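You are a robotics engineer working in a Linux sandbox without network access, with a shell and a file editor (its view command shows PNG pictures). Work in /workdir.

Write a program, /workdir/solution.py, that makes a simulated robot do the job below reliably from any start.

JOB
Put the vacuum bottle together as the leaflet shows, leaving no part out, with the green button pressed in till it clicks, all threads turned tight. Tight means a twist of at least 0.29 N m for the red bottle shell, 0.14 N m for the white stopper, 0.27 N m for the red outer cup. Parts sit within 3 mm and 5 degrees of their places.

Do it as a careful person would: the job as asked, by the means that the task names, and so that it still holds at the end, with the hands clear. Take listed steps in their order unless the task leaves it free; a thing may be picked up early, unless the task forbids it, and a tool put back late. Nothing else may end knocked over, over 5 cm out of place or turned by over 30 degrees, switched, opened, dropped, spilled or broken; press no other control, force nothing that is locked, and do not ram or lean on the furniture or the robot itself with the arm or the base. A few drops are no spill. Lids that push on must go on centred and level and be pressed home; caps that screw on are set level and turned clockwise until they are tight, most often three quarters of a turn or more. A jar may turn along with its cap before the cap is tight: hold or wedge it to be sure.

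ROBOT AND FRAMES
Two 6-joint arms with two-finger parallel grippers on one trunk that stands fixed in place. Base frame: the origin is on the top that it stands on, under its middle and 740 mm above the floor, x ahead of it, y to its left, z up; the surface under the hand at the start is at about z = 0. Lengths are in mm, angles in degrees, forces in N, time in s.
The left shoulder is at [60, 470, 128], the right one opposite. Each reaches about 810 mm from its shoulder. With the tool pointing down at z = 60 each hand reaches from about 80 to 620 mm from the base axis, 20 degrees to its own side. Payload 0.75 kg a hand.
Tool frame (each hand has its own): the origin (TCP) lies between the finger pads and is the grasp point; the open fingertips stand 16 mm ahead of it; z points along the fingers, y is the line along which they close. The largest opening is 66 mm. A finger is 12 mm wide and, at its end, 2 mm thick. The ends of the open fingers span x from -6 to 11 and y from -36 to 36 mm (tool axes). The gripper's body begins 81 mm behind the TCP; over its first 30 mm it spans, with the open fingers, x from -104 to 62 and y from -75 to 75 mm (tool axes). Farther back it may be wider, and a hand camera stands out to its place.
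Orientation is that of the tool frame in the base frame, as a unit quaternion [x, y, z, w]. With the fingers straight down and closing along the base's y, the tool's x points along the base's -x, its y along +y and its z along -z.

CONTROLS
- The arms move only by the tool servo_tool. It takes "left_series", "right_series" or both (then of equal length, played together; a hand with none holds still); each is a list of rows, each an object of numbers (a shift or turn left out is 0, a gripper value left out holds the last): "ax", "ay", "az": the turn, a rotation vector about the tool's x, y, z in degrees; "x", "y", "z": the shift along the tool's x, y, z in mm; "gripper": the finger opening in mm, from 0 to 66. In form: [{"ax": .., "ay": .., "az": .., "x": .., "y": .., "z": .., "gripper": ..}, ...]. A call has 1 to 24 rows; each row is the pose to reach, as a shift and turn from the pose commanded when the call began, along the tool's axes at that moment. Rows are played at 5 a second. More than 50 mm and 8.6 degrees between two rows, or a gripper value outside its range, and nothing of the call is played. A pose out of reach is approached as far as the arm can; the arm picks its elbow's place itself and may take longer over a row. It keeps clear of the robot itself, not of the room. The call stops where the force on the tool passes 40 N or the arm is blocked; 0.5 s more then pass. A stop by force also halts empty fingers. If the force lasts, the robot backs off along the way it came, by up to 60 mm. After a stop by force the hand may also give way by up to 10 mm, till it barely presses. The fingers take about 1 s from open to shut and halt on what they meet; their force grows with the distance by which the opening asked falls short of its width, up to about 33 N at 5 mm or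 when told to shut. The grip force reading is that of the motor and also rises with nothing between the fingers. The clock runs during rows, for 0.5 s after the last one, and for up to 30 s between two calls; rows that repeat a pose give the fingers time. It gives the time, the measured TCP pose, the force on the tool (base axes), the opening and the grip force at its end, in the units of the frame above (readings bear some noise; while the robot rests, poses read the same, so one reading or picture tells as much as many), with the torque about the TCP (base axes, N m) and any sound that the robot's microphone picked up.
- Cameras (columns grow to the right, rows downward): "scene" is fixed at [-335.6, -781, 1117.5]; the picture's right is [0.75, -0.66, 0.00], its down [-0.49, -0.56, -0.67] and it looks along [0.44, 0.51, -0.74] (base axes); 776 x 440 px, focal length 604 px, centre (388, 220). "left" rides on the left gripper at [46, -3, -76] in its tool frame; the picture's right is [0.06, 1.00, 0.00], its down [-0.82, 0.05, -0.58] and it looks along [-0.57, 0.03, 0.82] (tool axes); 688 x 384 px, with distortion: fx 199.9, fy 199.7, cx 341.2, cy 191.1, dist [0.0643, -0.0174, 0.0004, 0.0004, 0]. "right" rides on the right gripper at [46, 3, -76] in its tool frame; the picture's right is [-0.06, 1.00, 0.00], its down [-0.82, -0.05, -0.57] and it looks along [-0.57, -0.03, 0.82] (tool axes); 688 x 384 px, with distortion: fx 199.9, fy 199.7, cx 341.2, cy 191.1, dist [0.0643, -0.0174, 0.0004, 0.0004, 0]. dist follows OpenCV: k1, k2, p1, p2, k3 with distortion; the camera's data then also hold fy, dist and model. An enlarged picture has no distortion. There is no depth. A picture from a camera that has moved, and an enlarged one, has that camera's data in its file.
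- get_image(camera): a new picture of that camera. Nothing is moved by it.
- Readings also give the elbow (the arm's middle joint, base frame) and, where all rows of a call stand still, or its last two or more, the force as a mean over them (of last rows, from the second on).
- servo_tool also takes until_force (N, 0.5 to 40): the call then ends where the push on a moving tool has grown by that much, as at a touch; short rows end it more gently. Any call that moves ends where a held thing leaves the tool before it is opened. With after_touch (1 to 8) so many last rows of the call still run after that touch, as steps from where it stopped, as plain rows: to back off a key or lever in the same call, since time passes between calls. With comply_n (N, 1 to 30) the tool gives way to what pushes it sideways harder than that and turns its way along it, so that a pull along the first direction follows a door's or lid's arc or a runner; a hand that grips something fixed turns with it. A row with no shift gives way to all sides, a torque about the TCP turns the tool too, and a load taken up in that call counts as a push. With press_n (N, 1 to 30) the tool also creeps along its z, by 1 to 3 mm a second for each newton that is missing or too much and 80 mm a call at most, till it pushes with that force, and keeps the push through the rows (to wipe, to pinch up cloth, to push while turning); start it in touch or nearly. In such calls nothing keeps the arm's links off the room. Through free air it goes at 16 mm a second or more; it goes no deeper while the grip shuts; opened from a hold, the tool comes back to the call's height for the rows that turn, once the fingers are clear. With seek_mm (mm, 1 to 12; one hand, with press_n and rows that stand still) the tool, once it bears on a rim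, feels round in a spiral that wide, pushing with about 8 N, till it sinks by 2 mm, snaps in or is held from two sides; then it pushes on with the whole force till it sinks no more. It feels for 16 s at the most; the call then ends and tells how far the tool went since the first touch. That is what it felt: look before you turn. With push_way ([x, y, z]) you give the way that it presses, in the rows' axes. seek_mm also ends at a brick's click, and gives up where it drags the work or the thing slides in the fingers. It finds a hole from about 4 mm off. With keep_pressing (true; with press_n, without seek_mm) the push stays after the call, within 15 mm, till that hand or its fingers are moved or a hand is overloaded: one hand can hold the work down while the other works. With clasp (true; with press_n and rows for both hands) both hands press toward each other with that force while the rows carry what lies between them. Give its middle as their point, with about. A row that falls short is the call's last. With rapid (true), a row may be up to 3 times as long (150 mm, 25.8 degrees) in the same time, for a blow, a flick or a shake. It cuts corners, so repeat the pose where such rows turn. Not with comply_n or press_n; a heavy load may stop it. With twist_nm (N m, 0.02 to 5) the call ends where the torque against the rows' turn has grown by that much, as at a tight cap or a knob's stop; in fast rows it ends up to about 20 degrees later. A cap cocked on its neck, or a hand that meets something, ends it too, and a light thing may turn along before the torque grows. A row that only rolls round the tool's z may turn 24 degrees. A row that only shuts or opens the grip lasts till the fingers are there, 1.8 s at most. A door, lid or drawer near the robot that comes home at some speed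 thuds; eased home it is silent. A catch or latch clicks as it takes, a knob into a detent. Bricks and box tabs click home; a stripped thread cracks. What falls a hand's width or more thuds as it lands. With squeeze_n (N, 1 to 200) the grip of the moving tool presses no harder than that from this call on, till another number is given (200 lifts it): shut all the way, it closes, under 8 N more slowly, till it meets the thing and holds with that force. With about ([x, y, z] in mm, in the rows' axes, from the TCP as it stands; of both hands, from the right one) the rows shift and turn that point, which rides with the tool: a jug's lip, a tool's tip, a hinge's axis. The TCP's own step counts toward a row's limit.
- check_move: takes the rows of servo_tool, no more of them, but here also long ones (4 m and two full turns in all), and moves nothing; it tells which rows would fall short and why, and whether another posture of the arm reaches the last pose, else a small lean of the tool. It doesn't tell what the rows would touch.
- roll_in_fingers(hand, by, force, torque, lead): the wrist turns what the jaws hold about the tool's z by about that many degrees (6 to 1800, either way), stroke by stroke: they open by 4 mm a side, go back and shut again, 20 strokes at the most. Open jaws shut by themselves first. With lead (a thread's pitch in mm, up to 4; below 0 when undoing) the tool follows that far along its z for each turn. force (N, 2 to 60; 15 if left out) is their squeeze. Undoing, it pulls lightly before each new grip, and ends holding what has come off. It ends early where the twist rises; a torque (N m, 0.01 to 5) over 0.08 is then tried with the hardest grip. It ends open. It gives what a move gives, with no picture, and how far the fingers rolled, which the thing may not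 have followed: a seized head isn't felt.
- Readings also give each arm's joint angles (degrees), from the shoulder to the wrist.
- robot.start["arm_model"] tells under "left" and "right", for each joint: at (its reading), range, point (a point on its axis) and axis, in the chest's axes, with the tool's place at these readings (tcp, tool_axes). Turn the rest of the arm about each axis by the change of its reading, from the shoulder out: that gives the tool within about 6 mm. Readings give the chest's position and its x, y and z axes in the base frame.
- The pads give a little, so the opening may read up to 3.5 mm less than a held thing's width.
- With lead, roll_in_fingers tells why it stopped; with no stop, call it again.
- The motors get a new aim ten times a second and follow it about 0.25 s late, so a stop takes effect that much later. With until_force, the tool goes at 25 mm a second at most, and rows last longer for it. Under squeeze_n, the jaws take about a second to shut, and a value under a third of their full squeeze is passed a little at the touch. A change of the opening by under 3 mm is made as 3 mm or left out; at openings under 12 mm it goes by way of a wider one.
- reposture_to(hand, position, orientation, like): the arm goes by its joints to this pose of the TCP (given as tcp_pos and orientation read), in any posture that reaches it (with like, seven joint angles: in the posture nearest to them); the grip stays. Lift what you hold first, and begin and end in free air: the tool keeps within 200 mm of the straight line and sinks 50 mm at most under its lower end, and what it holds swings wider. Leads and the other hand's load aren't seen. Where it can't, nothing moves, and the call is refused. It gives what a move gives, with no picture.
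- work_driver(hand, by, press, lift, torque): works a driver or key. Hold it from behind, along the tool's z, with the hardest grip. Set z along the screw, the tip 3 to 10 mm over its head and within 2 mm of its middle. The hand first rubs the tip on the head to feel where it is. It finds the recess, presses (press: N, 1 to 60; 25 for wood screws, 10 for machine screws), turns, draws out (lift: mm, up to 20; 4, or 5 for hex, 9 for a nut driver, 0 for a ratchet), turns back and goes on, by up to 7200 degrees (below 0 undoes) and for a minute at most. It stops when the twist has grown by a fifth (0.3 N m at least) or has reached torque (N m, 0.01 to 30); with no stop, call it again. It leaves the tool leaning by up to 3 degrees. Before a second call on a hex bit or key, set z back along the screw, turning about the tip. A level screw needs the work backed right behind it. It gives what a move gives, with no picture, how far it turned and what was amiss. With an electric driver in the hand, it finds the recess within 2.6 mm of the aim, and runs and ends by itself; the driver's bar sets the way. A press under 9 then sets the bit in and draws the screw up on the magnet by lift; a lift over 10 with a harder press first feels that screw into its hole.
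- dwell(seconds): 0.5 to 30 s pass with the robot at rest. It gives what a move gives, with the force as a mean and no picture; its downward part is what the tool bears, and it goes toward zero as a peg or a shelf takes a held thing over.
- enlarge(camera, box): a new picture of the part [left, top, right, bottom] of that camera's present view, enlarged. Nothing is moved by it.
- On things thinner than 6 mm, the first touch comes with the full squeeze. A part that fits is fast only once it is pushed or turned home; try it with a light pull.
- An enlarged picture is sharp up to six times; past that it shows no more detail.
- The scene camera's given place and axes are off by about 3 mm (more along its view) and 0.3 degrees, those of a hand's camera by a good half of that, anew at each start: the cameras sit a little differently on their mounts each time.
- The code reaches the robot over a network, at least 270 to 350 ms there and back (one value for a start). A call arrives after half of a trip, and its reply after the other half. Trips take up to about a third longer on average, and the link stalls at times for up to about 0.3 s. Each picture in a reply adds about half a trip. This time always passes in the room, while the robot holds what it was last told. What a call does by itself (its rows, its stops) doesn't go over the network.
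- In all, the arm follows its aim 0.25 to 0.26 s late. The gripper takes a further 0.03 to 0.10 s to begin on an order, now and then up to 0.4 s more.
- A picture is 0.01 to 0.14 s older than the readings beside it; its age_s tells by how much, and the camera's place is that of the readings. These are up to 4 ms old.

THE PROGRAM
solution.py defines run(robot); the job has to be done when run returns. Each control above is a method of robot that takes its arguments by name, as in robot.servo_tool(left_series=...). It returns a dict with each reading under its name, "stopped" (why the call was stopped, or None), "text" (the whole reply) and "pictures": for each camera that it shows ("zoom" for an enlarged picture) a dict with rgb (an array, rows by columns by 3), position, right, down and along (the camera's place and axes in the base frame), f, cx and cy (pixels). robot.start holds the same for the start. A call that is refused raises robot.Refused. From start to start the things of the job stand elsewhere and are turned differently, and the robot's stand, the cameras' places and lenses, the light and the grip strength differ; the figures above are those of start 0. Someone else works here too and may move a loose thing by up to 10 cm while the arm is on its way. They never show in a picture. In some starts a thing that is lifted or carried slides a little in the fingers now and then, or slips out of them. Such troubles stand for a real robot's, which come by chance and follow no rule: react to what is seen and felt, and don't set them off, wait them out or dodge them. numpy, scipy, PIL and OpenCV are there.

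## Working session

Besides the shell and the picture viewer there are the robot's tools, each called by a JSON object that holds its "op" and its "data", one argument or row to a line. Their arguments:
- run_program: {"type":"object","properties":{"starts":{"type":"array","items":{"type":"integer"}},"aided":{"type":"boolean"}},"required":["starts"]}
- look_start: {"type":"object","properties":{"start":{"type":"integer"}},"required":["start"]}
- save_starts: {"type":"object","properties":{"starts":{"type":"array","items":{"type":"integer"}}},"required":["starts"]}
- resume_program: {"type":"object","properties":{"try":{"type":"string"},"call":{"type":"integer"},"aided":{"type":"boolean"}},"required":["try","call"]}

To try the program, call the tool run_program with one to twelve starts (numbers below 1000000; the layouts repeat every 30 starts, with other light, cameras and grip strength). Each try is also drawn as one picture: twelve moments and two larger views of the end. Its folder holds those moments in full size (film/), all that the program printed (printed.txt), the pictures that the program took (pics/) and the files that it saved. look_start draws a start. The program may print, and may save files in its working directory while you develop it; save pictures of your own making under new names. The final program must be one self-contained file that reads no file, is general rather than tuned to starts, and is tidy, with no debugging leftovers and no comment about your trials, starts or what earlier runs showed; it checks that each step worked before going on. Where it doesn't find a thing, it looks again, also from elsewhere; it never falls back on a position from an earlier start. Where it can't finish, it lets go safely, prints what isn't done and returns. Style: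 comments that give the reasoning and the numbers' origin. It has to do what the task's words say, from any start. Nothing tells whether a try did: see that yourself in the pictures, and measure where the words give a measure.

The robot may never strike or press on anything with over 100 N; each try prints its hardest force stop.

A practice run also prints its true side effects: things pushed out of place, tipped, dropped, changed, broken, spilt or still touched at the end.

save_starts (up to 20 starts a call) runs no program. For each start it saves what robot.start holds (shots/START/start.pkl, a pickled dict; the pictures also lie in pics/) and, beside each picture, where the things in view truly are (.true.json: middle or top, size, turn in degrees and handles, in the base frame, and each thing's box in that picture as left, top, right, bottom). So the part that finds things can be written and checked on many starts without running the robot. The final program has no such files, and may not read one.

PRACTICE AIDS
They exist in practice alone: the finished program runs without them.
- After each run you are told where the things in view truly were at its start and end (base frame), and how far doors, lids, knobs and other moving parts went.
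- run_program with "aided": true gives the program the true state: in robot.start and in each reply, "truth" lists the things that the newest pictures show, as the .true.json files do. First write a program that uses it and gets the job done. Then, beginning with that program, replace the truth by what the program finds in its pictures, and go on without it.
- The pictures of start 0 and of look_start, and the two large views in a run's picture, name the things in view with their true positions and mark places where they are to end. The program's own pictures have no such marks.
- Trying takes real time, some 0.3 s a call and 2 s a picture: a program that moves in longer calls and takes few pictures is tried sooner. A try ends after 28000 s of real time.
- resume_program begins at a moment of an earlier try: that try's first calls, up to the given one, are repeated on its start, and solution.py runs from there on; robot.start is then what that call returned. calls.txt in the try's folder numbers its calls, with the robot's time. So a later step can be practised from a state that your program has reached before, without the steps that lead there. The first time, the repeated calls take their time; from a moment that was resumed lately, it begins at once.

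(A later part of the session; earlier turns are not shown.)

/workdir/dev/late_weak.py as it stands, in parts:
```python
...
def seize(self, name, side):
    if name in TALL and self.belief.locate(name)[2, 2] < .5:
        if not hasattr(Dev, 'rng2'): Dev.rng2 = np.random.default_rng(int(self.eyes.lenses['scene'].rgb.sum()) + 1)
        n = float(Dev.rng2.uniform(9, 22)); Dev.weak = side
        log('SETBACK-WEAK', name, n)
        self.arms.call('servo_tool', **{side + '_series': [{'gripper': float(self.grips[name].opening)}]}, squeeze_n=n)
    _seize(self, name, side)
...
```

{"op": "run_program", "data": {
  "starts": [78,1076,1018,1002,1003,1004,1005,1006,1008,1009,1010,1011],
  "aided": true
}}

```text
start 78: the program ran to its end; ended at 1482 s after 825 calls; force stops 0; side effects: none; picture: runs/044_start78/film.png
truly, at the start (base frame, mm): orange cushion middle [154.0, -42.0, 16.0], turned 165.0 degrees; bottle liner middle [318.0, -160.0, 81.0], turned -90.0 degrees; white gasket middle [208.0, -405.0, 14.0], turned -44.0 degrees; grey bumper ring middle [464.0, -211.0, 23.0], turned 153.0 degrees; yellow carrying ring middle [389.0, 372.0, 12.0], turned -49.0 degrees; tea strainer middle [480.0, 1.0, 30.0], turned 102.0 degrees; cream inner cup middle [416.0, 116.0, 30.0], turned 65.0 degrees; red bottle shell middle [295.0, 142.0, 51.0], turned -119.0 degrees; white stopper middle [235.0, 362.0, 23.0], turned -27.0 degrees; green pouring button middle [304.0, -415.0, 15.0], turned -65.0 degrees; red outer cup middle [445.0, -363.0, 41.0], turned -45.0 degrees; bottle foot middle [308.0, 10.0, 18.0], turned -90.0 degrees; bottle work board middle [363.0, 10.0, 10.0], turned -90.0 degrees; leaflet middle [662.0, -5.0, 133.0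], turned -90.0 degrees
truly, at the end (base frame, mm): bottle liner middle [312.0, 17.0, 98.0], turned -97.0 degrees; grey bumper ring middle [312.0, 17.0, 31.0], turned -174.0 degrees; yellow carrying ring middle [307.0, 2.0, 155.0], turned -110.0 degrees; cream inner cup middle [312.0, 17.0, 198.0], turned 72.0 degrees; red bottle shell middle [312.0, 17.0, 102.0], turned -126.0 degrees; white stopper middle [312.0, 17.0, 192.0], turned -34.0 degrees; red outer cup middle [312.0, 17.0, 191.0], turned -58.0 degrees; yellow teacloth middle [307.0, -554.0, 26.0], its own corners [[310.0, -523.0, 1.0], [400.0, -596.0, 1.0], [336.0, -497.0, 1.0], [192.0, -566.0, 1.0]], 17% lying open
cushion: it slipped out of the fingers
The bottle is put together.

start 1076: the program ran to its end; ended at 1473 s after 838 calls; force stops 0; side effects: none; picture: runs/044_start1076/film.png
truly, at the start (base frame, mm): orange cushion middle [255.0, 79.0, 20.0], turned -93.0 degrees; bottle liner middle [318.0, -210.0, 81.0], turned -90.0 degrees; white gasket middle [219.0, -344.0, 14.0], turned -90.0 degrees; grey bumper ring middle [418.0, -330.0, 23.0], turned -90.0 degrees; yellow carrying ring middle [339.0, 338.0, 12.0], turned -35.0 degrees; tea strainer middle [390.0, -235.0, 30.0], turned -105.0 degrees; cream inner cup middle [462.0, -57.0, 30.0], turned 107.0 degrees; red bottle shell middle [399.0, 109.0, 51.0], turned -44.0 degrees; white stopper middle [171.0, 269.0, 21.0], turned -107.0 degrees; green pouring button middle [289.0, -463.0, 15.0], turned -49.0 degrees; red outer cup middle [430.0, -433.0, 41.0], turned 151.0 degrees; bottle foot middle [308.0, -40.0, 18.0], turned -90.0 degrees; bottle work board middle [363.0, -40.0, 10.0], turned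 -90.0 degrees; leaflet middle [656.0, -40.0, 133.0], turned -90.0 degrees
truly, at the end (base frame, mm): orange cushion middle [307.0, -42.0, 28.0], turned -89.0 degrees; bottle liner middle [306.0, -42.0, 98.0], turned -90.0 degrees; grey bumper ring middle [307.0, -43.0, 31.0], turned -67.0 degrees; yellow carrying ring middle [304.0, -56.0, 155.0], turned -100.0 degrees; tea strainer middle [306.0, -42.0, 176.0], turned -87.0 degrees; cream inner cup middle [306.0, -43.0, 198.0], turned 132.0 degrees; red bottle shell middle [307.0, -42.0, 102.0], turned 171.0 degrees; white stopper middle [307.0, -42.0, 192.0], turned -4.0 degrees; red outer cup middle [307.0, -42.0, 192.0], turned -174.0 degrees; yellow teacloth middle [307.0, -604.0, 26.0], its own corners [[310.0, -573.0, 1.0], [400.0, -646.0, 1.0], [336.0, -547.0, 1.0], [192.0, -616.0, 1.0]], 17% lying open
The bottle is put together.

start 1018: the program ran to its end; ended at 1408 s after 790 calls; force stops 0; side effects: none; picture: runs/044_start1018/film.png
truly, at the start (base frame, mm): orange cushion middle [194.0, -71.0, 20.0], turned -14.0 degrees; bottle liner middle [318.0, -110.0, 81.0], turned -90.0 degrees; white gasket middle [201.0, -191.0, 14.0], turned 25.0 degrees; grey bumper ring middle [370.0, -265.0, 23.0], turned -120.0 degrees; yellow carrying ring middle [491.0, 410.0, 12.0], turned 123.0 degrees; tea strainer middle [305.0, 230.0, 30.0], turned 74.0 degrees; cream inner cup middle [469.0, 64.0, 30.0], turned -141.0 degrees; red bottle shell middle [422.0, 257.0, 51.0], turned -135.0 degrees; white stopper middle [215.0, 357.0, 23.0], turned 115.0 degrees; green pouring button middle [310.0, -380.0, 15.0], turned 134.0 degrees; red outer cup middle [448.0, -400.0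, 39.0], turned -123.0 degrees; bottle foot middle [308.0, 60.0, 18.0], turned -90.0 degrees; bottle work board middle [363.0, 60.0, 10.0], turned -90.0 degrees; leaflet middle [656.0, 60.0, 133.0], turned -90.0 degrees
truly, at the end (base frame, mm): orange cushion middle [310.0, 63.0, 28.0], turned -44.0 degrees; bottle liner middle [309.0, 63.0, 98.0], turned -121.0 degrees; white gasket middle [309.0, 62.0, 155.0], turned 32.0 degrees; grey bumper ring middle [310.0, 63.0, 31.0], turned -73.0 degrees; yellow carrying ring middle [302.0, 50.0, 155.0], turned -120.0 degrees; tea strainer middle [309.0, 64.0, 176.0], turned 26.0 degrees; cream inner cup middle [309.0, 63.0, 198.0], turned 164.0 degrees; red bottle shell middle [310.0, 63.0, 102.0], turned 121.0 degrees; white stopper middle [310.0, 63.0, 192.0], turned 68.0 degrees; green pouring button middle [310.0, 63.0, 208.0], turned -163.0 degrees; red outer cup middle [310.0, 63.0, 191.0], turned 19.0 degrees; yellow teacloth middle [307.0, -504.0, 26.0], its own corners [[310.0, -473.0, 1.0], [400.0, -546.0, 1.0], [336.0, -447.0, 1.0], [192.0, -516.0, 1.0]], 17% lying open
inner cup: it lies otherwise than was thought
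The bottle is put together.

start 1002: the program ran to its end; ended at 1633 s after 917 calls; force stops 0; side effects: none; picture: runs/044_start1002/film.png
truly, at the start (base frame, mm): orange cushion middle [157.0, 207.0, 17.0], turned -172.0 degrees; bottle liner middle [318.0, -110.0, 81.0], turned -90.0 degrees; white gasket middle [162.0, -203.0, 10.0], turned -14.0 degrees; grey bumper ring middle [430.0, -217.0, 23.0], turned -4.0 degrees; yellow carrying ring middle [487.0, 375.0, 12.0], turned 78.0 degrees; tea strainer middle [487.0, -15.0, 30.0], turned 163.0 degrees; cream inner cup middle [508.0, 238.0, 30.0], turned -100.0 degrees; red bottle shell middle [402.0, 200.0, 51.0], turned 7.0 degrees; white stopper middle [194.0, 337.0, 23.0], turned -14.0 degrees; green pouring button middle [298.0, -325.0, 15.0], turned -90.0 degrees; red outer cup middle [368.0, -338.0, 41.0], turned 177.0 degrees; bottle foot middle [308.0, 60.0, 18.0], turned -90.0 degrees; bottle work board middle [363.0, 60.0, 10.0], turned -90.0 degrees; leaflet middle [656.0, 60.0, 133.0], turned -90.0 degrees
truly, at the end (base frame, mm): bottle liner middle [312.0, 60.0, 98.0], turned -89.0 degrees; grey bumper ring middle [313.0, 60.0, 31.0], turned 52.0 degrees; yellow carrying ring middle [309.0, 46.0, 155.0], turned -104.0 degrees; cream inner cup middle [312.0, 61.0, 198.0], turned -128.0 degrees; red bottle shell middle [312.0, 61.0, 102.0], turned -91.0 degrees; red outer cup middle [312.0, 61.0, 191.0], turned 171.0 degrees; yellow teacloth middle [307.0, -504.0, 26.0], its own corners [[310.0, -473.0, 1.0], [400.0, -546.0, 1.0], [336.0, -447.0, 1.0], [192.0, -516.0, 1.0]], 17% lying open
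cushion: it is not seen on the bottle
The bottle is put together.

start 1003: the program ran to its end; ended at 1522 s after 812 calls; force stops 0; side effects: none; picture: runs/044_start1003/film.png
truly, at the start (base frame, mm): orange cushion middle [144.0, -103.0, 12.0], turned -169.0 degrees; bottle liner middle [318.0, -160.0, 81.0], turned -90.0 degrees; white gasket middle [193.0, -232.0, 14.0], turned 179.0 degrees; grey bumper ring middle [440.0, -258.0, 23.0], turned -81.0 degrees; yellow carrying ring middle [356.0, 423.0, 12.0], turned 129.0 degrees; tea strainer middle [456.0, -162.0, 30.0], turned -35.0 degrees; cream inner cup middle [506.0, 121.0, 30.0], turned 123.0 degrees; red bottle shell middle [423.0, 12.0, 51.0], turned 113.0 degrees; white stopper middle [167.0, 283.0, 20.0], turned -20.0 degrees; green pouring button middle [291.0, -344.0, 15.0], turned 101.0 degrees; red outer cup middle [503.0, -395.0, 41.0], turned 2.0 degrees; bottle foot middle [308.0, 10.0, 18.0], turned -90.0 degrees; bottle work board middle [363.0, 10.0, 10.0], turned -90.0 degrees; leaflet middle [656.0, 10.0, 133.0], turned -90.0 degrees
truly, at the end (base frame, mm): bottle liner middle [309.0, 17.0, 98.0], turned -96.0 degrees; grey bumper ring middle [308.0, 16.0, 31.0], turned -59.0 degrees; yellow carrying ring middle [304.0, 3.0, 155.0], turned -109.0 degrees; tea strainer middle [309.0, 16.0, 176.0], turned -28.0 degrees; cream inner cup middle [308.0, 17.0, 198.0], turned 93.0 degrees; red bottle shell middle [308.0, 17.0, 102.0], turned 78.0 degrees; red outer cup middle [308.0, 17.0, 192.0], turned 10.0 degrees; yellow teacloth middle [307.0, -554.0, 26.0], its own corners [[310.0, -523.0, 1.0], [400.0, -596.0, 1.0], [336.0, -497.0, 1.0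], [192.0, -566.0, 1.0]], 17% lying open
bumper: it is not seen on the bottle
The bottle is put together.

start 1004: the program ran to its end; ended at 1640 s after 900 calls; force stops 0; side effects: none; picture: runs/044_start1004/film.png
truly, at the start (base frame, mm): orange cushion middle [182.0, 19.0, 20.0], turned -12.0 degrees; bottle liner middle [318.0, -210.0, 81.0], turned -90.0 degrees; white gasket middle [207.0, -371.0, 14.0], turned 106.0 degrees; grey bumper ring middle [355.0, -324.0, 23.0], turned 13.0 degrees; yellow carrying ring middle [466.0, 341.0, 12.0], turned -154.0 degrees; tea strainer middle [397.0, -137.0, 30.0], turned 146.0 degrees; cream inner cup middle [420.0, 40.0, 30.0], turned 149.0 degrees; red bottle shell middle [395.0, 150.0, 51.0], turned 111.0 degrees; white stopper middle [190.0, 275.0, 23.0], turned 66.0 degrees; green pouring button middle [290.0, -476.0, 15.0], turned -107.0 degrees; red outer cup middle [470.0, -309.0, 41.0], turned -124.0 degrees; bottle foot middle [308.0, -40.0, 18.0], turned -90.0 degrees; bottle work board middle [363.0, -40.0, 10.0], turned -90.0 degrees; leaflet middle [656.0, -40.0, 133.0], turned -90.0 degrees
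truly, at the end (base frame, mm): orange cushion middle [307.0, -45.0, 28.0], turned -46.0 degrees; bottle liner middle [307.0, -46.0, 98.0], turned -94.0 degrees; white gasket middle [307.0, -45.0, 155.0], turned -129.0 degrees; grey bumper ring middle [306.0, -45.0, 31.0], turned 46.0 degrees; yellow carrying ring middle [306.0, -60.0, 155.0], turned -97.0 degrees; tea strainer middle [308.0, -45.0, 176.0], turned 100.0 degrees; cream inner cup middle [308.0, -45.0, 198.0], turned 159.0 degrees; red bottle shell middle [307.0, -45.0, 102.0], turned 98.0 degrees; white stopper middle [307.0, -45.0, 192.0], turned -180.0 degrees; red outer cup middle [307.0, -45.0, 191.0], turned -109.0 degrees; yellow teacloth middle [307.0, -604.0, 26.0], its own corners [[310.0, -573.0, 1.0], [400.0, -646.0, 1.0], [336.0, -547.0, 1.0], [192.0, -616.0, 1.0]], 17% lying open
liner: the hand was stopped
ring: it does not go down to its seat
The bottle is put together.

start 1005: the program ran to its end; ended at 1567 s after 867 calls; force stops 0; side effects: none; picture: runs/044_start1005/film.png
truly, at the start (base frame, mm): orange cushion middle [126.0, 116.0, 12.0], turned 129.0 degrees; bottle liner middle [384.0, -113.0, 81.0], turned 60.0 degrees; white gasket middle [273.0, -347.0, 14.0], turned -126.0 degrees; grey bumper ring middle [424.0, -226.0, 23.0], turned 92.0 degrees; yellow carrying ring middle [390.0, 325.0, 12.0], turned 166.0 degrees; tea strainer middle [486.0, 7.0, 30.0], turned 32.0 degrees; cream inner cup middle [456.0, 154.0, 30.0], turned 13.0 degrees; red bottle shell middle [362.0, 154.0, 51.0], turned -79.0 degrees; white stopper middle [243.0, 380.0, 23.0], turned 117.0 degrees; green pouring button middle [294.0, -261.0, 15.0], turned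 -27.0 degrees; red outer cup middle [358.0, -335.0, 41.0], turned -38.0 degrees; bottle foot middle [308.0, 10.0, 18.0], turned -90.0 degrees; bottle work board middle [363.0, 10.0, 10.0], turned -90.0 degrees; leaflet middle [656.0, 10.0, 133.0], turned -90.0 degrees
truly, at the end (base frame, mm): bottle liner middle [308.0, 12.0, 98.0], turned 52.0 degrees; grey bumper ring middle [309.0, 12.0, 31.0], turned 136.0 degrees; yellow carrying ring middle [307.0, -3.0, 155.0], turned -96.0 degrees; cream inner cup middle [309.0, 12.0, 198.0], turned 8.0 degrees; red bottle shell middle [308.0, 12.0, 102.0], turned 141.0 degrees; white stopper middle [308.0, 12.0, 192.0], turned 29.0 degrees; green pouring button middle [308.0, 12.0, 208.0], turned 57.0 degrees; red outer cup middle [308.0, 12.0, 191.0], turned 10.0 degrees; yellow teacloth middle [307.0, -554.0, 26.0], its own corners [[310.0, -523.0, 1.0], [400.0, -596.0, 1.0], [336.0, -497.0, 1.0], [192.0, -566.0, 1.0]], 17% lying open
cushion: the hand was stopped
gasket: it is no longer where it was
inner cup: the arm was stopped on its way
The bottle is put together.

start 1006: the program ran to its end; ended at 1452 s after 782 calls; force stops 0; side effects: none; picture: runs/044_start1006/film.png
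truly, at the start (base frame, mm): orange cushion middle [217.0, 126.0, 20.0], turned 140.0 degrees; bottle liner middle [409.0, -167.0, 81.0], turned -17.0 degrees; white gasket middle [186.0, -297.0, 14.0], turned 124.0 degrees; grey bumper ring middle [523.0, -279.0, 23.0], turned 84.0 degrees; yellow carrying ring middle [380.0, 390.0, 12.0], turned -108.0 degrees; tea strainer middle [506.0, 10.0, 30.0], turned 77.0 degrees; cream inner cup middle [494.0, 127.0, 30.0], turned 130.0 degrees; red bottle shell middle [369.0, 211.0, 51.0], turned -168.0 degrees; white stopper middle [253.0, 329.0, 23.0], turned 97.0 degrees; green pouring button middle [218.0, -221.0, 15.0], turned -53.0 degrees; red outer cup middle [384.0, -351.0, 41.0], turned -141.0 degrees; bottle foot middle [308.0, 10.0, 18.0], turned -90.0 degrees; bottle work board middle [363.0, 10.0, 10.0], turned -90.0 degrees; leaflet middle [656.0, 10.0, 133.0], turned -90.0 degrees
truly, at the end (base frame, mm): orange cushion middle [315.0, 12.0, 28.0], turned -125.0 degrees; bottle liner middle [314.0, 12.0, 98.0], turned -133.0 degrees; white gasket middle [315.0, 13.0, 156.0], turned 11.0 degrees; grey bumper ring middle [314.0, 12.0, 31.0], turned 107.0 degrees; yellow carrying ring middle [308.0, -2.0, 155.0], turned -115.0 degrees; cream inner cup middle [315.0, 12.0, 198.0], turned 105.0 degrees; red bottle shell middle [315.0, 12.0, 102.0], turned -43.0 degrees; white stopper middle [315.0, 12.0, 191.0], turned 24.0 degrees; green pouring button middle [315.0, 12.0, 208.0], turned -56.0 degrees; red outer cup middle [315.0, 12.0, 191.0], turned -77.0 degrees; yellow teacloth middle [307.0, -554.0, 26.0], its own corners [[310.0, -523.0, 1.0], [400.0, -596.0, 1.0], [336.0, -497.0, 1.0], [192.0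, -566.0, 1.0]], 17% lying open
cushion: it lies otherwise than was thought
The bottle is put together.

start 1008: the program ran to its end; ended at 1061 s after 580 calls; force stops 0; side effects: tea flask shell on the floor; picture: runs/044_start1008/film.png
truly, at the start (base frame, mm): orange cushion middle [154.0, -42.0, 16.0], turned 165.0 degrees; bottle liner middle [318.0, -160.0, 81.0], turned -90.0 degrees; white gasket middle [208.0, -405.0, 14.0], turned -44.0 degrees; grey bumper ring middle [464.0, -211.0, 23.0], turned 153.0 degrees; yellow carrying ring middle [389.0, 372.0, 12.0], turned -49.0 degrees; tea strainer middle [480.0, 1.0, 30.0], turned 102.0 degrees; cream inner cup middle [416.0, 116.0, 30.0], turned 65.0 degrees; red bottle shell middle [295.0, 142.0, 51.0], turned -119.0 degrees; white stopper middle [235.0, 362.0, 23.0], turned -27.0 degrees; green pouring button middle [304.0, -415.0, 15.0], turned -65.0 degrees; red outer cup middle [445.0, -363.0, 41.0], turned -45.0 degrees; bottle foot middle [308.0, 10.0, 18.0], turned -90.0 degrees; bottle work board middle [363.0, 10.0, 10.0], turned -90.0 degrees; leaflet middle [662.0, -5.0, 133.0], turned -90.0 degrees
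truly, at the end (base frame, mm): orange cushion middle [308.0, 10.0, 28.0], turned 149.0 degrees; bottle liner middle [308.0, 11.0, 98.0], turned -75.0 degrees; white gasket middle [308.0, 10.0, 155.0], turned 172.0 degrees; grey bumper ring middle [464.0, -211.0, 23.0], turned 153.0 degrees; yellow carrying ring middle [389.0, 372.0, 12.0], turned -49.0 degrees; tea strainer middle [480.0, 1.0, 30.0], turned 102.0 degrees; cream inner cup middle [416.0, 116.0, 30.0], turned 65.0 degrees; red bottle shell middle [-455.0, -152.0, -697.0], turned 76.0 degrees; white stopper middle [235.0, 362.0, 23.0], turned -27.0 degrees; green pouring button middle [304.0, -415.0, 15.0], turned -65.0 degrees; red outer cup middle [445.0, -363.0, 41.0], turned -45.0 degrees; yellow teacloth middle [307.0, -554.0, 26.0], its own corners [[310.0, -523.0, 1.0], [400.0, -596.0, 1.0], [336.0, -497.0, 1.0], [192.0, -566.0, 1.0]], 17% lying open
shell: the arm was stopped on its way
shell: it was not found
shell: it was not found
shell: it was not found
shell: it was not found
shell: it was not found
shell: it was not found
shell: it was not found
shell: it was not found
shell: it was not found
Not done: shell, bumper, ring, strainer, stopper, button, inner cup, outer cup

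start 1009: the program ran to its end; ended at 1732 s after 1000 calls; force stops 0; side effects: none; picture: runs/044_start1009/film.png
truly, at the start (base frame, mm): orange cushion middle [174.0, -165.0, 19.0], turned 121.0 degrees; bottle liner middle [442.0, -219.0, 81.0], turned -83.0 degrees; white gasket middle [223.0, -353.0, 14.0], turned -73.0 degrees; grey bumper ring middle [531.0, -466.0, 21.0], turned -29.0 degrees; yellow carrying ring middle [350.0, 331.0, 12.0], turned 80.0 degrees; tea strainer middle [512.0, -142.0, 30.0], turned -164.0 degrees; cream inner cup middle [388.0, 59.0, 30.0], turned -40.0 degrees; red bottle shell middle [462.0, 168.0, 51.0], turned -1.0 degrees; white stopper middle [158.0, 240.0, 15.0], turned -83.0 degrees; green pouring button middle [291.0, -479.0, 15.0], turned -10.0 degrees; red outer cup middle [535.0, -317.0, 41.0], turned 64.0 degrees; bottle foot middle [308.0, -40.0, 18.0], turned -90.0 degrees; bottle work board middle [363.0, -40.0, 10.0], turned -90.0 degrees; leaflet middle [656.0, -40.0, 133.0], turned -90.0 degrees; yellow teacloth middle [307.0, -604.0, 26.0], its own corners [[310.0, -573.0, 1.0], [400.0, -646.0, 1.0], [336.0, -547.0, 1.0], [192.0, -616.0, 1.0]], 17% lying open
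truly, at the end (base frame, mm): bottle liner middle [304.0, -42.0, 98.0], turned -47.0 degrees; white gasket middle [303.0, -42.0, 156.0], turned -50.0 degrees; grey bumper ring middle [305.0, -42.0, 31.0], turned -9.0 degrees; yellow carrying ring middle [296.0, -55.0, 155.0], turned -121.0 degrees; cream inner cup middle [304.0, -41.0, 198.0], turned -43.0 degrees; red bottle shell middle [304.0, -42.0, 102.0], turned 28.0 degrees; red outer cup middle [304.0, -42.0, 191.0], turned 108.0 degrees; yellow teacloth middle [307.0, -604.0, 26.0], its own corners [[310.0, -573.0, 1.0], [400.0, -646.0, 1.0], [336.0, -547.0, 1.0], [192.0, -616.0, 1.0]], 17% lying open
shell: the hand cannot reach that far
The bottle is put together.

start 1010: the program ran to its end; ended at 1476 s after 843 calls; force stops 0; side effects: none; picture: runs/044_start1010/film.png
truly, at the start (base frame, mm): orange cushion middle [209.0, 183.0, 20.0], turned 168.0 degrees; bottle liner middle [318.0, -110.0, 81.0], turned -90.0 degrees; white gasket middle [193.0, -189.0, 14.0], turned -23.0 degrees; grey bumper ring middle [462.0, -208.0, 23.0], turned -2.0 degrees; yellow carrying ring middle [337.0, 387.0, 12.0], turned -36.0 degrees; tea strainer middle [432.0, 49.0, 30.0], turned -85.0 degrees; cream inner cup middle [354.0, 164.0, 30.0], turned -64.0 degrees; red bottle shell middle [454.0, 183.0, 51.0], turned 143.0 degrees; white stopper middle [170.0, 329.0, 20.0], turned -46.0 degrees; green pouring button middle [296.0, -383.0, 15.0], turned -96.0 degrees; red outer cup middle [452.0, -346.0, 41.0], turned 125.0 degrees; yellow teacloth middle [307.0, -504.0, 26.0], its own corners [[310.0, -473.0, 1.0], [400.0, -546.0, 1.0], [336.0, -447.0, 1.0], [192.0, -516.0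, 1.0]], 17% lying open; bottle work board middle [363.0, 60.0, 10.0], turned -90.0 degrees; bottle foot middle [308.0, 60.0, 18.0], turned -90.0 degrees; leaflet middle [661.0, 8.0, 133.0], turned -91.0 degrees
truly, at the end (base frame, mm): bottle liner middle [306.0, 66.0, 98.0], turned -101.0 degrees; grey bumper ring middle [306.0, 65.0, 31.0], turned 45.0 degrees; yellow carrying ring middle [304.0, 52.0, 155.0], turned -100.0 degrees; tea strainer middle [306.0, 66.0, 176.0], turned -26.0 degrees; cream inner cup middle [305.0, 65.0, 198.0], turned -61.0 degrees; red bottle shell middle [306.0, 66.0, 102.0], turned -78.0 degrees; red outer cup middle [306.0, 66.0, 192.0], turned 125.0 degrees; yellow teacloth middle [307.0, -504.0, 26.0], its own corners [[310.0, -473.0, 1.0], [400.0, -546.0, 1.0], [336.0, -447.0, 1.0], [192.0, -516.0, 1.0]], 17% lying open
cushion: it lies otherwise than was thought
The bottle is put together.

start 1011: the program ran to its end; ended at 1691 s after 900 calls; force stops 0; side effects: none; picture: runs/044_start1011/film.png
truly, at the start (base frame, mm): orange cushion middle [160.0, 34.0, 17.0], turned -74.0 degrees; bottle liner middle [457.0, -254.0, 81.0], turned 160.0 degrees; grey bumper ring middle [317.0, -425.0, 23.0], turned 87.0 degrees; yellow carrying ring middle [395.0, 366.0, 12.0], turned 71.0 degrees; tea strainer middle [319.0, 45.0, 30.0], turned 166.0 degrees; cream inner cup middle [462.0, -81.0, 30.0], turned 107.0 degrees; red bottle shell middle [370.0, 139.0, 51.0], turned 1.0 degrees; white stopper middle [163.0, 270.0, 19.0], turned -31.0 degrees; green pouring button middle [299.0, -322.0, 15.0], turned 4.0 degrees; red outer cup middle [560.0, -374.0, 38.0], turned 34.0 degrees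; bottle foot middle [308.0, -40.0, 18.0], turned -90.0 degrees; bottle work board middle [363.0, -40.0, 10.0], turned -90.0 degrees; leaflet middle [656.0, -40.0, 133.0], turned -90.0 degrees
truly, at the end (base frame, mm): bottle liner middle [306.0, -39.0, 98.0], turned 124.0 degrees; grey bumper ring middle [307.0, -38.0, 31.0], turned 85.0 degrees; yellow carrying ring middle [300.0, -52.0, 155.0], turned -119.0 degrees; tea strainer middle [306.0, -39.0, 176.0], turned 171.0 degrees; red bottle shell middle [307.0, -38.0, 102.0], turned 2.0 degrees; green pouring button middle [307.0, -38.0, 208.0], turned 29.0 degrees; red outer cup middle [307.0, -38.0, 191.0], turned -47.0 degrees
bumper: the arm was stopped on its way
The bottle is put together.
```

```bash
cd /workdir; python3 dev/piv.py 044_ | cut -c1-75; grep -h "WEAK\|SLID" runs/044_*/log.txt /dev/null | cut -c1-110 | head -0; for d in runs/044_*; do echo "$(basename $d): $(grep -h 'WEAK\|SLID' $d/log.txt | sed -E 's/ [0-9]+s\]/]/; s/SETBACK-//' | cut -c1-60 | tr '\n' ';' | cut -c1-420)"; done
```

```text
044 1002  shell l lean   75 tip r9 h147 49.70 11.50 249-q0.23 74.2/74 | 249
044 1003  shell l lean  -45 tip r5 h144 49.60 11.80 200-q0.22 74.4/74 | 200
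044 1004  shell l lean  -45 tip r4 h144 49.60 14.60 216-q0.49 89.3/90 | 216
044 1005  shell l lean   90 tip r12 h148 48.60 11.80 243-q0.24 73.0/73 | 24
044 1006  shell l lean  -45 tip r5 h144 49.70 11.00 180-q0.55 89.7/89 | 180
044 1008  shell r lean   75 tip r12 h148 48.60 17.60 195-q0.67 89.6/90 | 19
044 1009  shell l lean   90 tip r11 h151 49.60 12.70 324-q0.22 74.5/74 | 32
044 1010  shell l lean   30 tip r4 h143 49.80 7.00 207-q0.27 73.3/73 | 207-
044 1011  shell l lean   60 tip r9 h144 48.90 18.00 199-q0.64 89.8/90 | 199
044 1018  shell l lean   60 tip r11 h145 49.50 16.40 193-q0.23 72.9/73 | 19
044 1076  shell l lean  -90 tip r13 h146 47.70 11.80 217-q0.33 71.8/72 | 21
044 78    shell r lean   74 tip r7 h144 48.90 17.50 217-q0.63 90.7/91 | 217
044_start1002: [36] SLID cushion [0.4  0.67 0.7  0.7 ];[51] SLID cushion [0.54 0.8  0.82];[245] WEAK shell 13.57;[249] SLID shell [0.33 0.69 0.72 0.59];[251] SLID shell [0.29 0.5  0.82 0.59];[253] SLID shell [0.36 0.54 0.53];
044_start1003: [196] WEAK shell 11.81;[200] SLID shell [0.32 0.51 0.5 ];[202] SLID shell [0.32 0.53 0.54 0.55];[208] SLID shell [0.51 0.56 0.69 0.68 0.67];
044_start1004: [212] WEAK shell 15.63;[449] SLID ring [0.65 0.64 0.66 0.65];[453] SLID ring [0.56 0.54 0.67 0.67 0.68 0.67];[502] SLID ring [0.47 0.57 0.62 0.63];
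044_start1005: [41] SLID cushion [0.5  0.61 0.63 0.63];[239] WEAK shell 13.73;[243] SLID shell [0.34 0.48 0.45 0.56 0.55 0.54 0.44 0.41];[245] SLID shell [0.25 0.63 0.57 0.43];
044_start1006: [176] WEAK shell 13.09;
044_start1008: [191] WEAK shell 19.80;
044_start1009: [199] SLID liner [0.63 0.53 0.66 0.61];[320] WEAK shell 14.06;[324] SLID shell [0.32 0.55 0.63 0.5  0.48];[326] SLID shell [0.28 0.63 0.6  0.63];
044_start1010: [58] SLID cushion [0.1  0.59 0.6  0.59 0.59];[203] WEAK shell 9.62;[207] SLID shell [0.37 0.53 0.79 0.44];[209] SLID shell [0.33 0.6  0.63 0.53];
044_start1011: [195] WEAK shell 19.37;
044_start1018: [189] WEAK shell 17.08;[193] SLID shell [0.33 0.49 0.66];[195] SLID shell [0.28 0.75 0.6 ];[197] SLID shell [0.33 0.47 0.79];[382] SLID ring [0.6  0.78 0.79 0.62];
044_start1076: [213] WEAK shell 12.93;[217] SLID shell [0.43 0.55];
044_start78: [213] WEAK shell 19.95;
```

```bash
cd /workdir; dev/S 44_1008 | sed -n '/STEP shell 1/,/STEP shell 3/p' | cut -c1-220 | head -30
```

```text
[171 303s] STEP shell 1 
[174 303s] GO AND SEE 0.09 left
[177 310s] PLAN shell 15.08 right
[191 340s] SETBACK-WEAK shell 19.80
[193 343s] GRIP shell 48.60 17.60
[195 346s] HOVER shell 0.75 6.00
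[197 354s] . servo r 18 tcp [ 17.6 -238.4 333.3] lag [-14.63 4.87 2.69 19.2 -15.19 22.77] F [0.0, 0.6, 1.4] M [-0.02, -0.05, 0.04] w 40.00 0.10 stopped in row 
[197 354s] SETBACK shell the arm was stopped on its way
[199 355s] HOLD shell False 40.00 [ 0.9 -0.77]
[204 368s] STEP shell 2 
[207 368s] LOOKOUT right 30 ['shell']
[209 376s] LOOKOUT right 0 ['shell']
[211 379s] LOOKOUT right 60 ['shell']
[213 383s] LOOKOUT right 25 ['shell']
[215 387s] LOOKOUT right 75 ['shell']
[217 390s] LOOKOUT right -15 ['shell']
[219 395s] LOOKOUT left -40 ['shell']
[222 402s] LOOKOUT left -10 ['shell']
[224 405s] LOOKOUT left -65 ['shell']
[226 409s] LOOKOUT left -35 ['shell']
[228 412s] LOOKOUT left -80 ['shell']
[230 416s] GO AND SEE 0.07 left
[233 421s] ON STACK? shell 0
[233 421s] SETBACK shell it was not found
[235 430s] STEP shell 3 
[537 983s] STEP shell 10 
[541 983s] ON STACK? shell 0
[541 983s] LOOKOUT right 30 ['shell']
[544 992s] ON STACK? shell 0
[544 992s] LOOKOUT right 0 ['shell']
```

```bash
cd /workdir; cat dev/ck.py; V=1 dev/L 44_1008 177 198 | cut -c1-200 | grep -v "  [+-] " | head -40
```

```text
exec(open('/workdir/dev/lib.py').read())
class R: pass
def load_job(run, tag):
    c=pickle.load(open(f'{rundir(run)}/ck_{tag}.pkl','rb'))
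    r=R();r.start=pickle.load(open('/workdir/shots/0/start.pkl','rb'));job=Job(r)
    restore(job.belief,c['state']);vars(job).update(c['job']);Dev.truth=c['truth']
    return job
def show(job):
    b=job.belief
    for n in ['board']+list(PARTS):
        t=Dev.truth.get(TRUE_NAMES.get(n,'bottle work board'),{})
        if b.knows(n):
            T=b.locate(n);print(f'{n:10s}',b.bodies[n].parent,b.centre(n).round(1),'tilt %.0f'%(angle_between(T[:3,2],EZ)/DEG),'axis',T[:3,2],'yaw %.0f'%(np.arctan2(T[1,0],T[0,0])/DEG),'| true',t.get('centre'),t.get('tilt'),t.get('yaw'))
        else: print(n,'unknown | true',t.get('centre'),t.get('tilt'),t.get('yaw'))
[177 310s] PLAN shell 15.08 right
[178 317s]   . servo l 13 tcp [268.  449.9 237.3] lag [ 0.94 -0.3  -0.45 -0.24 -0.04  0.44] F [1.8, 0.4, 0.9] M [-0.03, 0.03, -0.03] w 65.90 0.00  
[179 322s]   . servo r 17 tcp [ 297.  -308.4  256.7] lag [ 0.18 -0.12 -1.21 -0.42  0.04 -0.11] F [-0.7, -1.7, -1.7] M [-0.04, 0.09, 0.04] w 65.60 0.00  
[180 326s]   . servo r 16 tcp [234.7  95.5  92.8] lag [-0.09 -0.8  -0.62 -0.33 -0.17 -0.15] F [-0.4, -7.1, -1.2] M [0.04, 0.04, 0.01] w 65.60 0.00  
[183 329s]   . servo r 2 tcp [237.1  93.4  92.7] lag [-0.29 -2.23 -0.25 -0.12  0.16  0.01] F [0.7, 8.1, 0.3] M [-0.01, 0.0, -0.06] w 65.60 0.00  
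[185 332s]   . servo r 7 tcp [261.2  91.3  54.2] lag [-0.28  0.01 -1.26 -0.37  0.51  0.31] F [0.1, 0.0, 1.7] M [-0.08, 0.03, 0.01] w 65.60 0.10  
[187 334s]   . servo r 2 tcp [262.1  95.1  62.6] lag [-0.03 -1.27 -0.35 -0.5  -0.5   0.3 ] F [-0.7, -4.7, 0.2] M [0.07, 0.0, 0.0] w 65.60 0.10  
[188 336s]   . servo r 2 tcp [261.8  88.5  51. ] lag [-0.   -1.06 -0.88 -0.28  0.07 -0.06] F [0.3, 5.3, 0.4] M [-0.03, 0.05, 0.0] w 65.60 0.00  
[189 337s]   . servo r 2 tcp [262.3  91.8  53.9] lag [-0.   -1.09 -1.93 -0.16  0.28  0.04] F [-0.9, -2.3, -1.0] M [0.0, -0.04, 0.05] w 65.60 0.10  
[190 338s]   . servo r 2 tcp [262.5  94.2  59.3] lag [-0.02 -1.09 -1.13 -0.25 -0.01  0.04] F [-0.1, -1.8, -0.3] M [0.03, -0.03, -0.02] w 65.60 0.20  
[191 340s]   . servo r 2 tcp [261.9  92.   55.7] lag [-0.03 -1.08 -0.39 -0.16  0.01  0.04] F [0.4, 3.9, 0.5] M [-0.02, 0.0, -0.03] w 65.60 0.00  
[191 340s] SETBACK-WEAK shell 19.80
[192 341s]   . servo r 1 tcp [261.9  91.9  55.6] lag [-0.03 -1.05 -0.45 -0.16  0.03  0.04] F [0.4, 3.3, 0.5] M [-0.02, 0.01, 0.01] w 65.60 0.00  
[193 343s]   . servo r 9 tcp [262.   91.6  54.6] lag [-0.02 -1.08 -0.58 -0.16  0.12  0.04] F [0.7, 3.0, 1.6] M [-0.06, -0.05, -0.06] w 48.60 17.60  
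[193 343s] GRIP shell 48.60 17.60
[194 346s]   . servo r 7 tcp [261.2  90.5  90.8] lag [-0.03 -2.59 -0.92 -0.16 -0.26 -0.29] F [0.0, 0.2, -2.7] M [-0.05, 0.01, 0.01] w 48.60 17.80  
[195 346s] HOLD shell True 48.60 [0.95 0.21]
[195 346s] HOVER shell 0.75 6.00
[196 352s]   . servo r 18 tcp [  38.7 -251.9  333. ] lag [ 0.66 -1.05  0.26  0.52 -0.1   0.78] F [0.6, 2.8, 1.3] M [-0.02, 0.0, 0.04] w 48.60 17.50  
[197 354s]   . servo r 18 tcp [  17.6 -238.4  333.3] lag [-14.63   4.87   2.69  19.2  -15.19  22.77] F [0.0, 0.6, 1.4] M [-0.02, -0.05, 0.04] w 40.00 0.10 stopped in row 10 (right hand): the held thin
[197 354s] SETBACK shell the arm was stopped on its way
[198 355s]   . repos r 0 tcp [  17.8 -237.9  333.1] lag [ 0.06 -0.56 -0.54  0.09  0.1   0.1 ] F [-0.2, 1.0, 0.6] M [0.02, -0.02, -0.02] w 40.00 0.10  heard: thud, thud, thud
```

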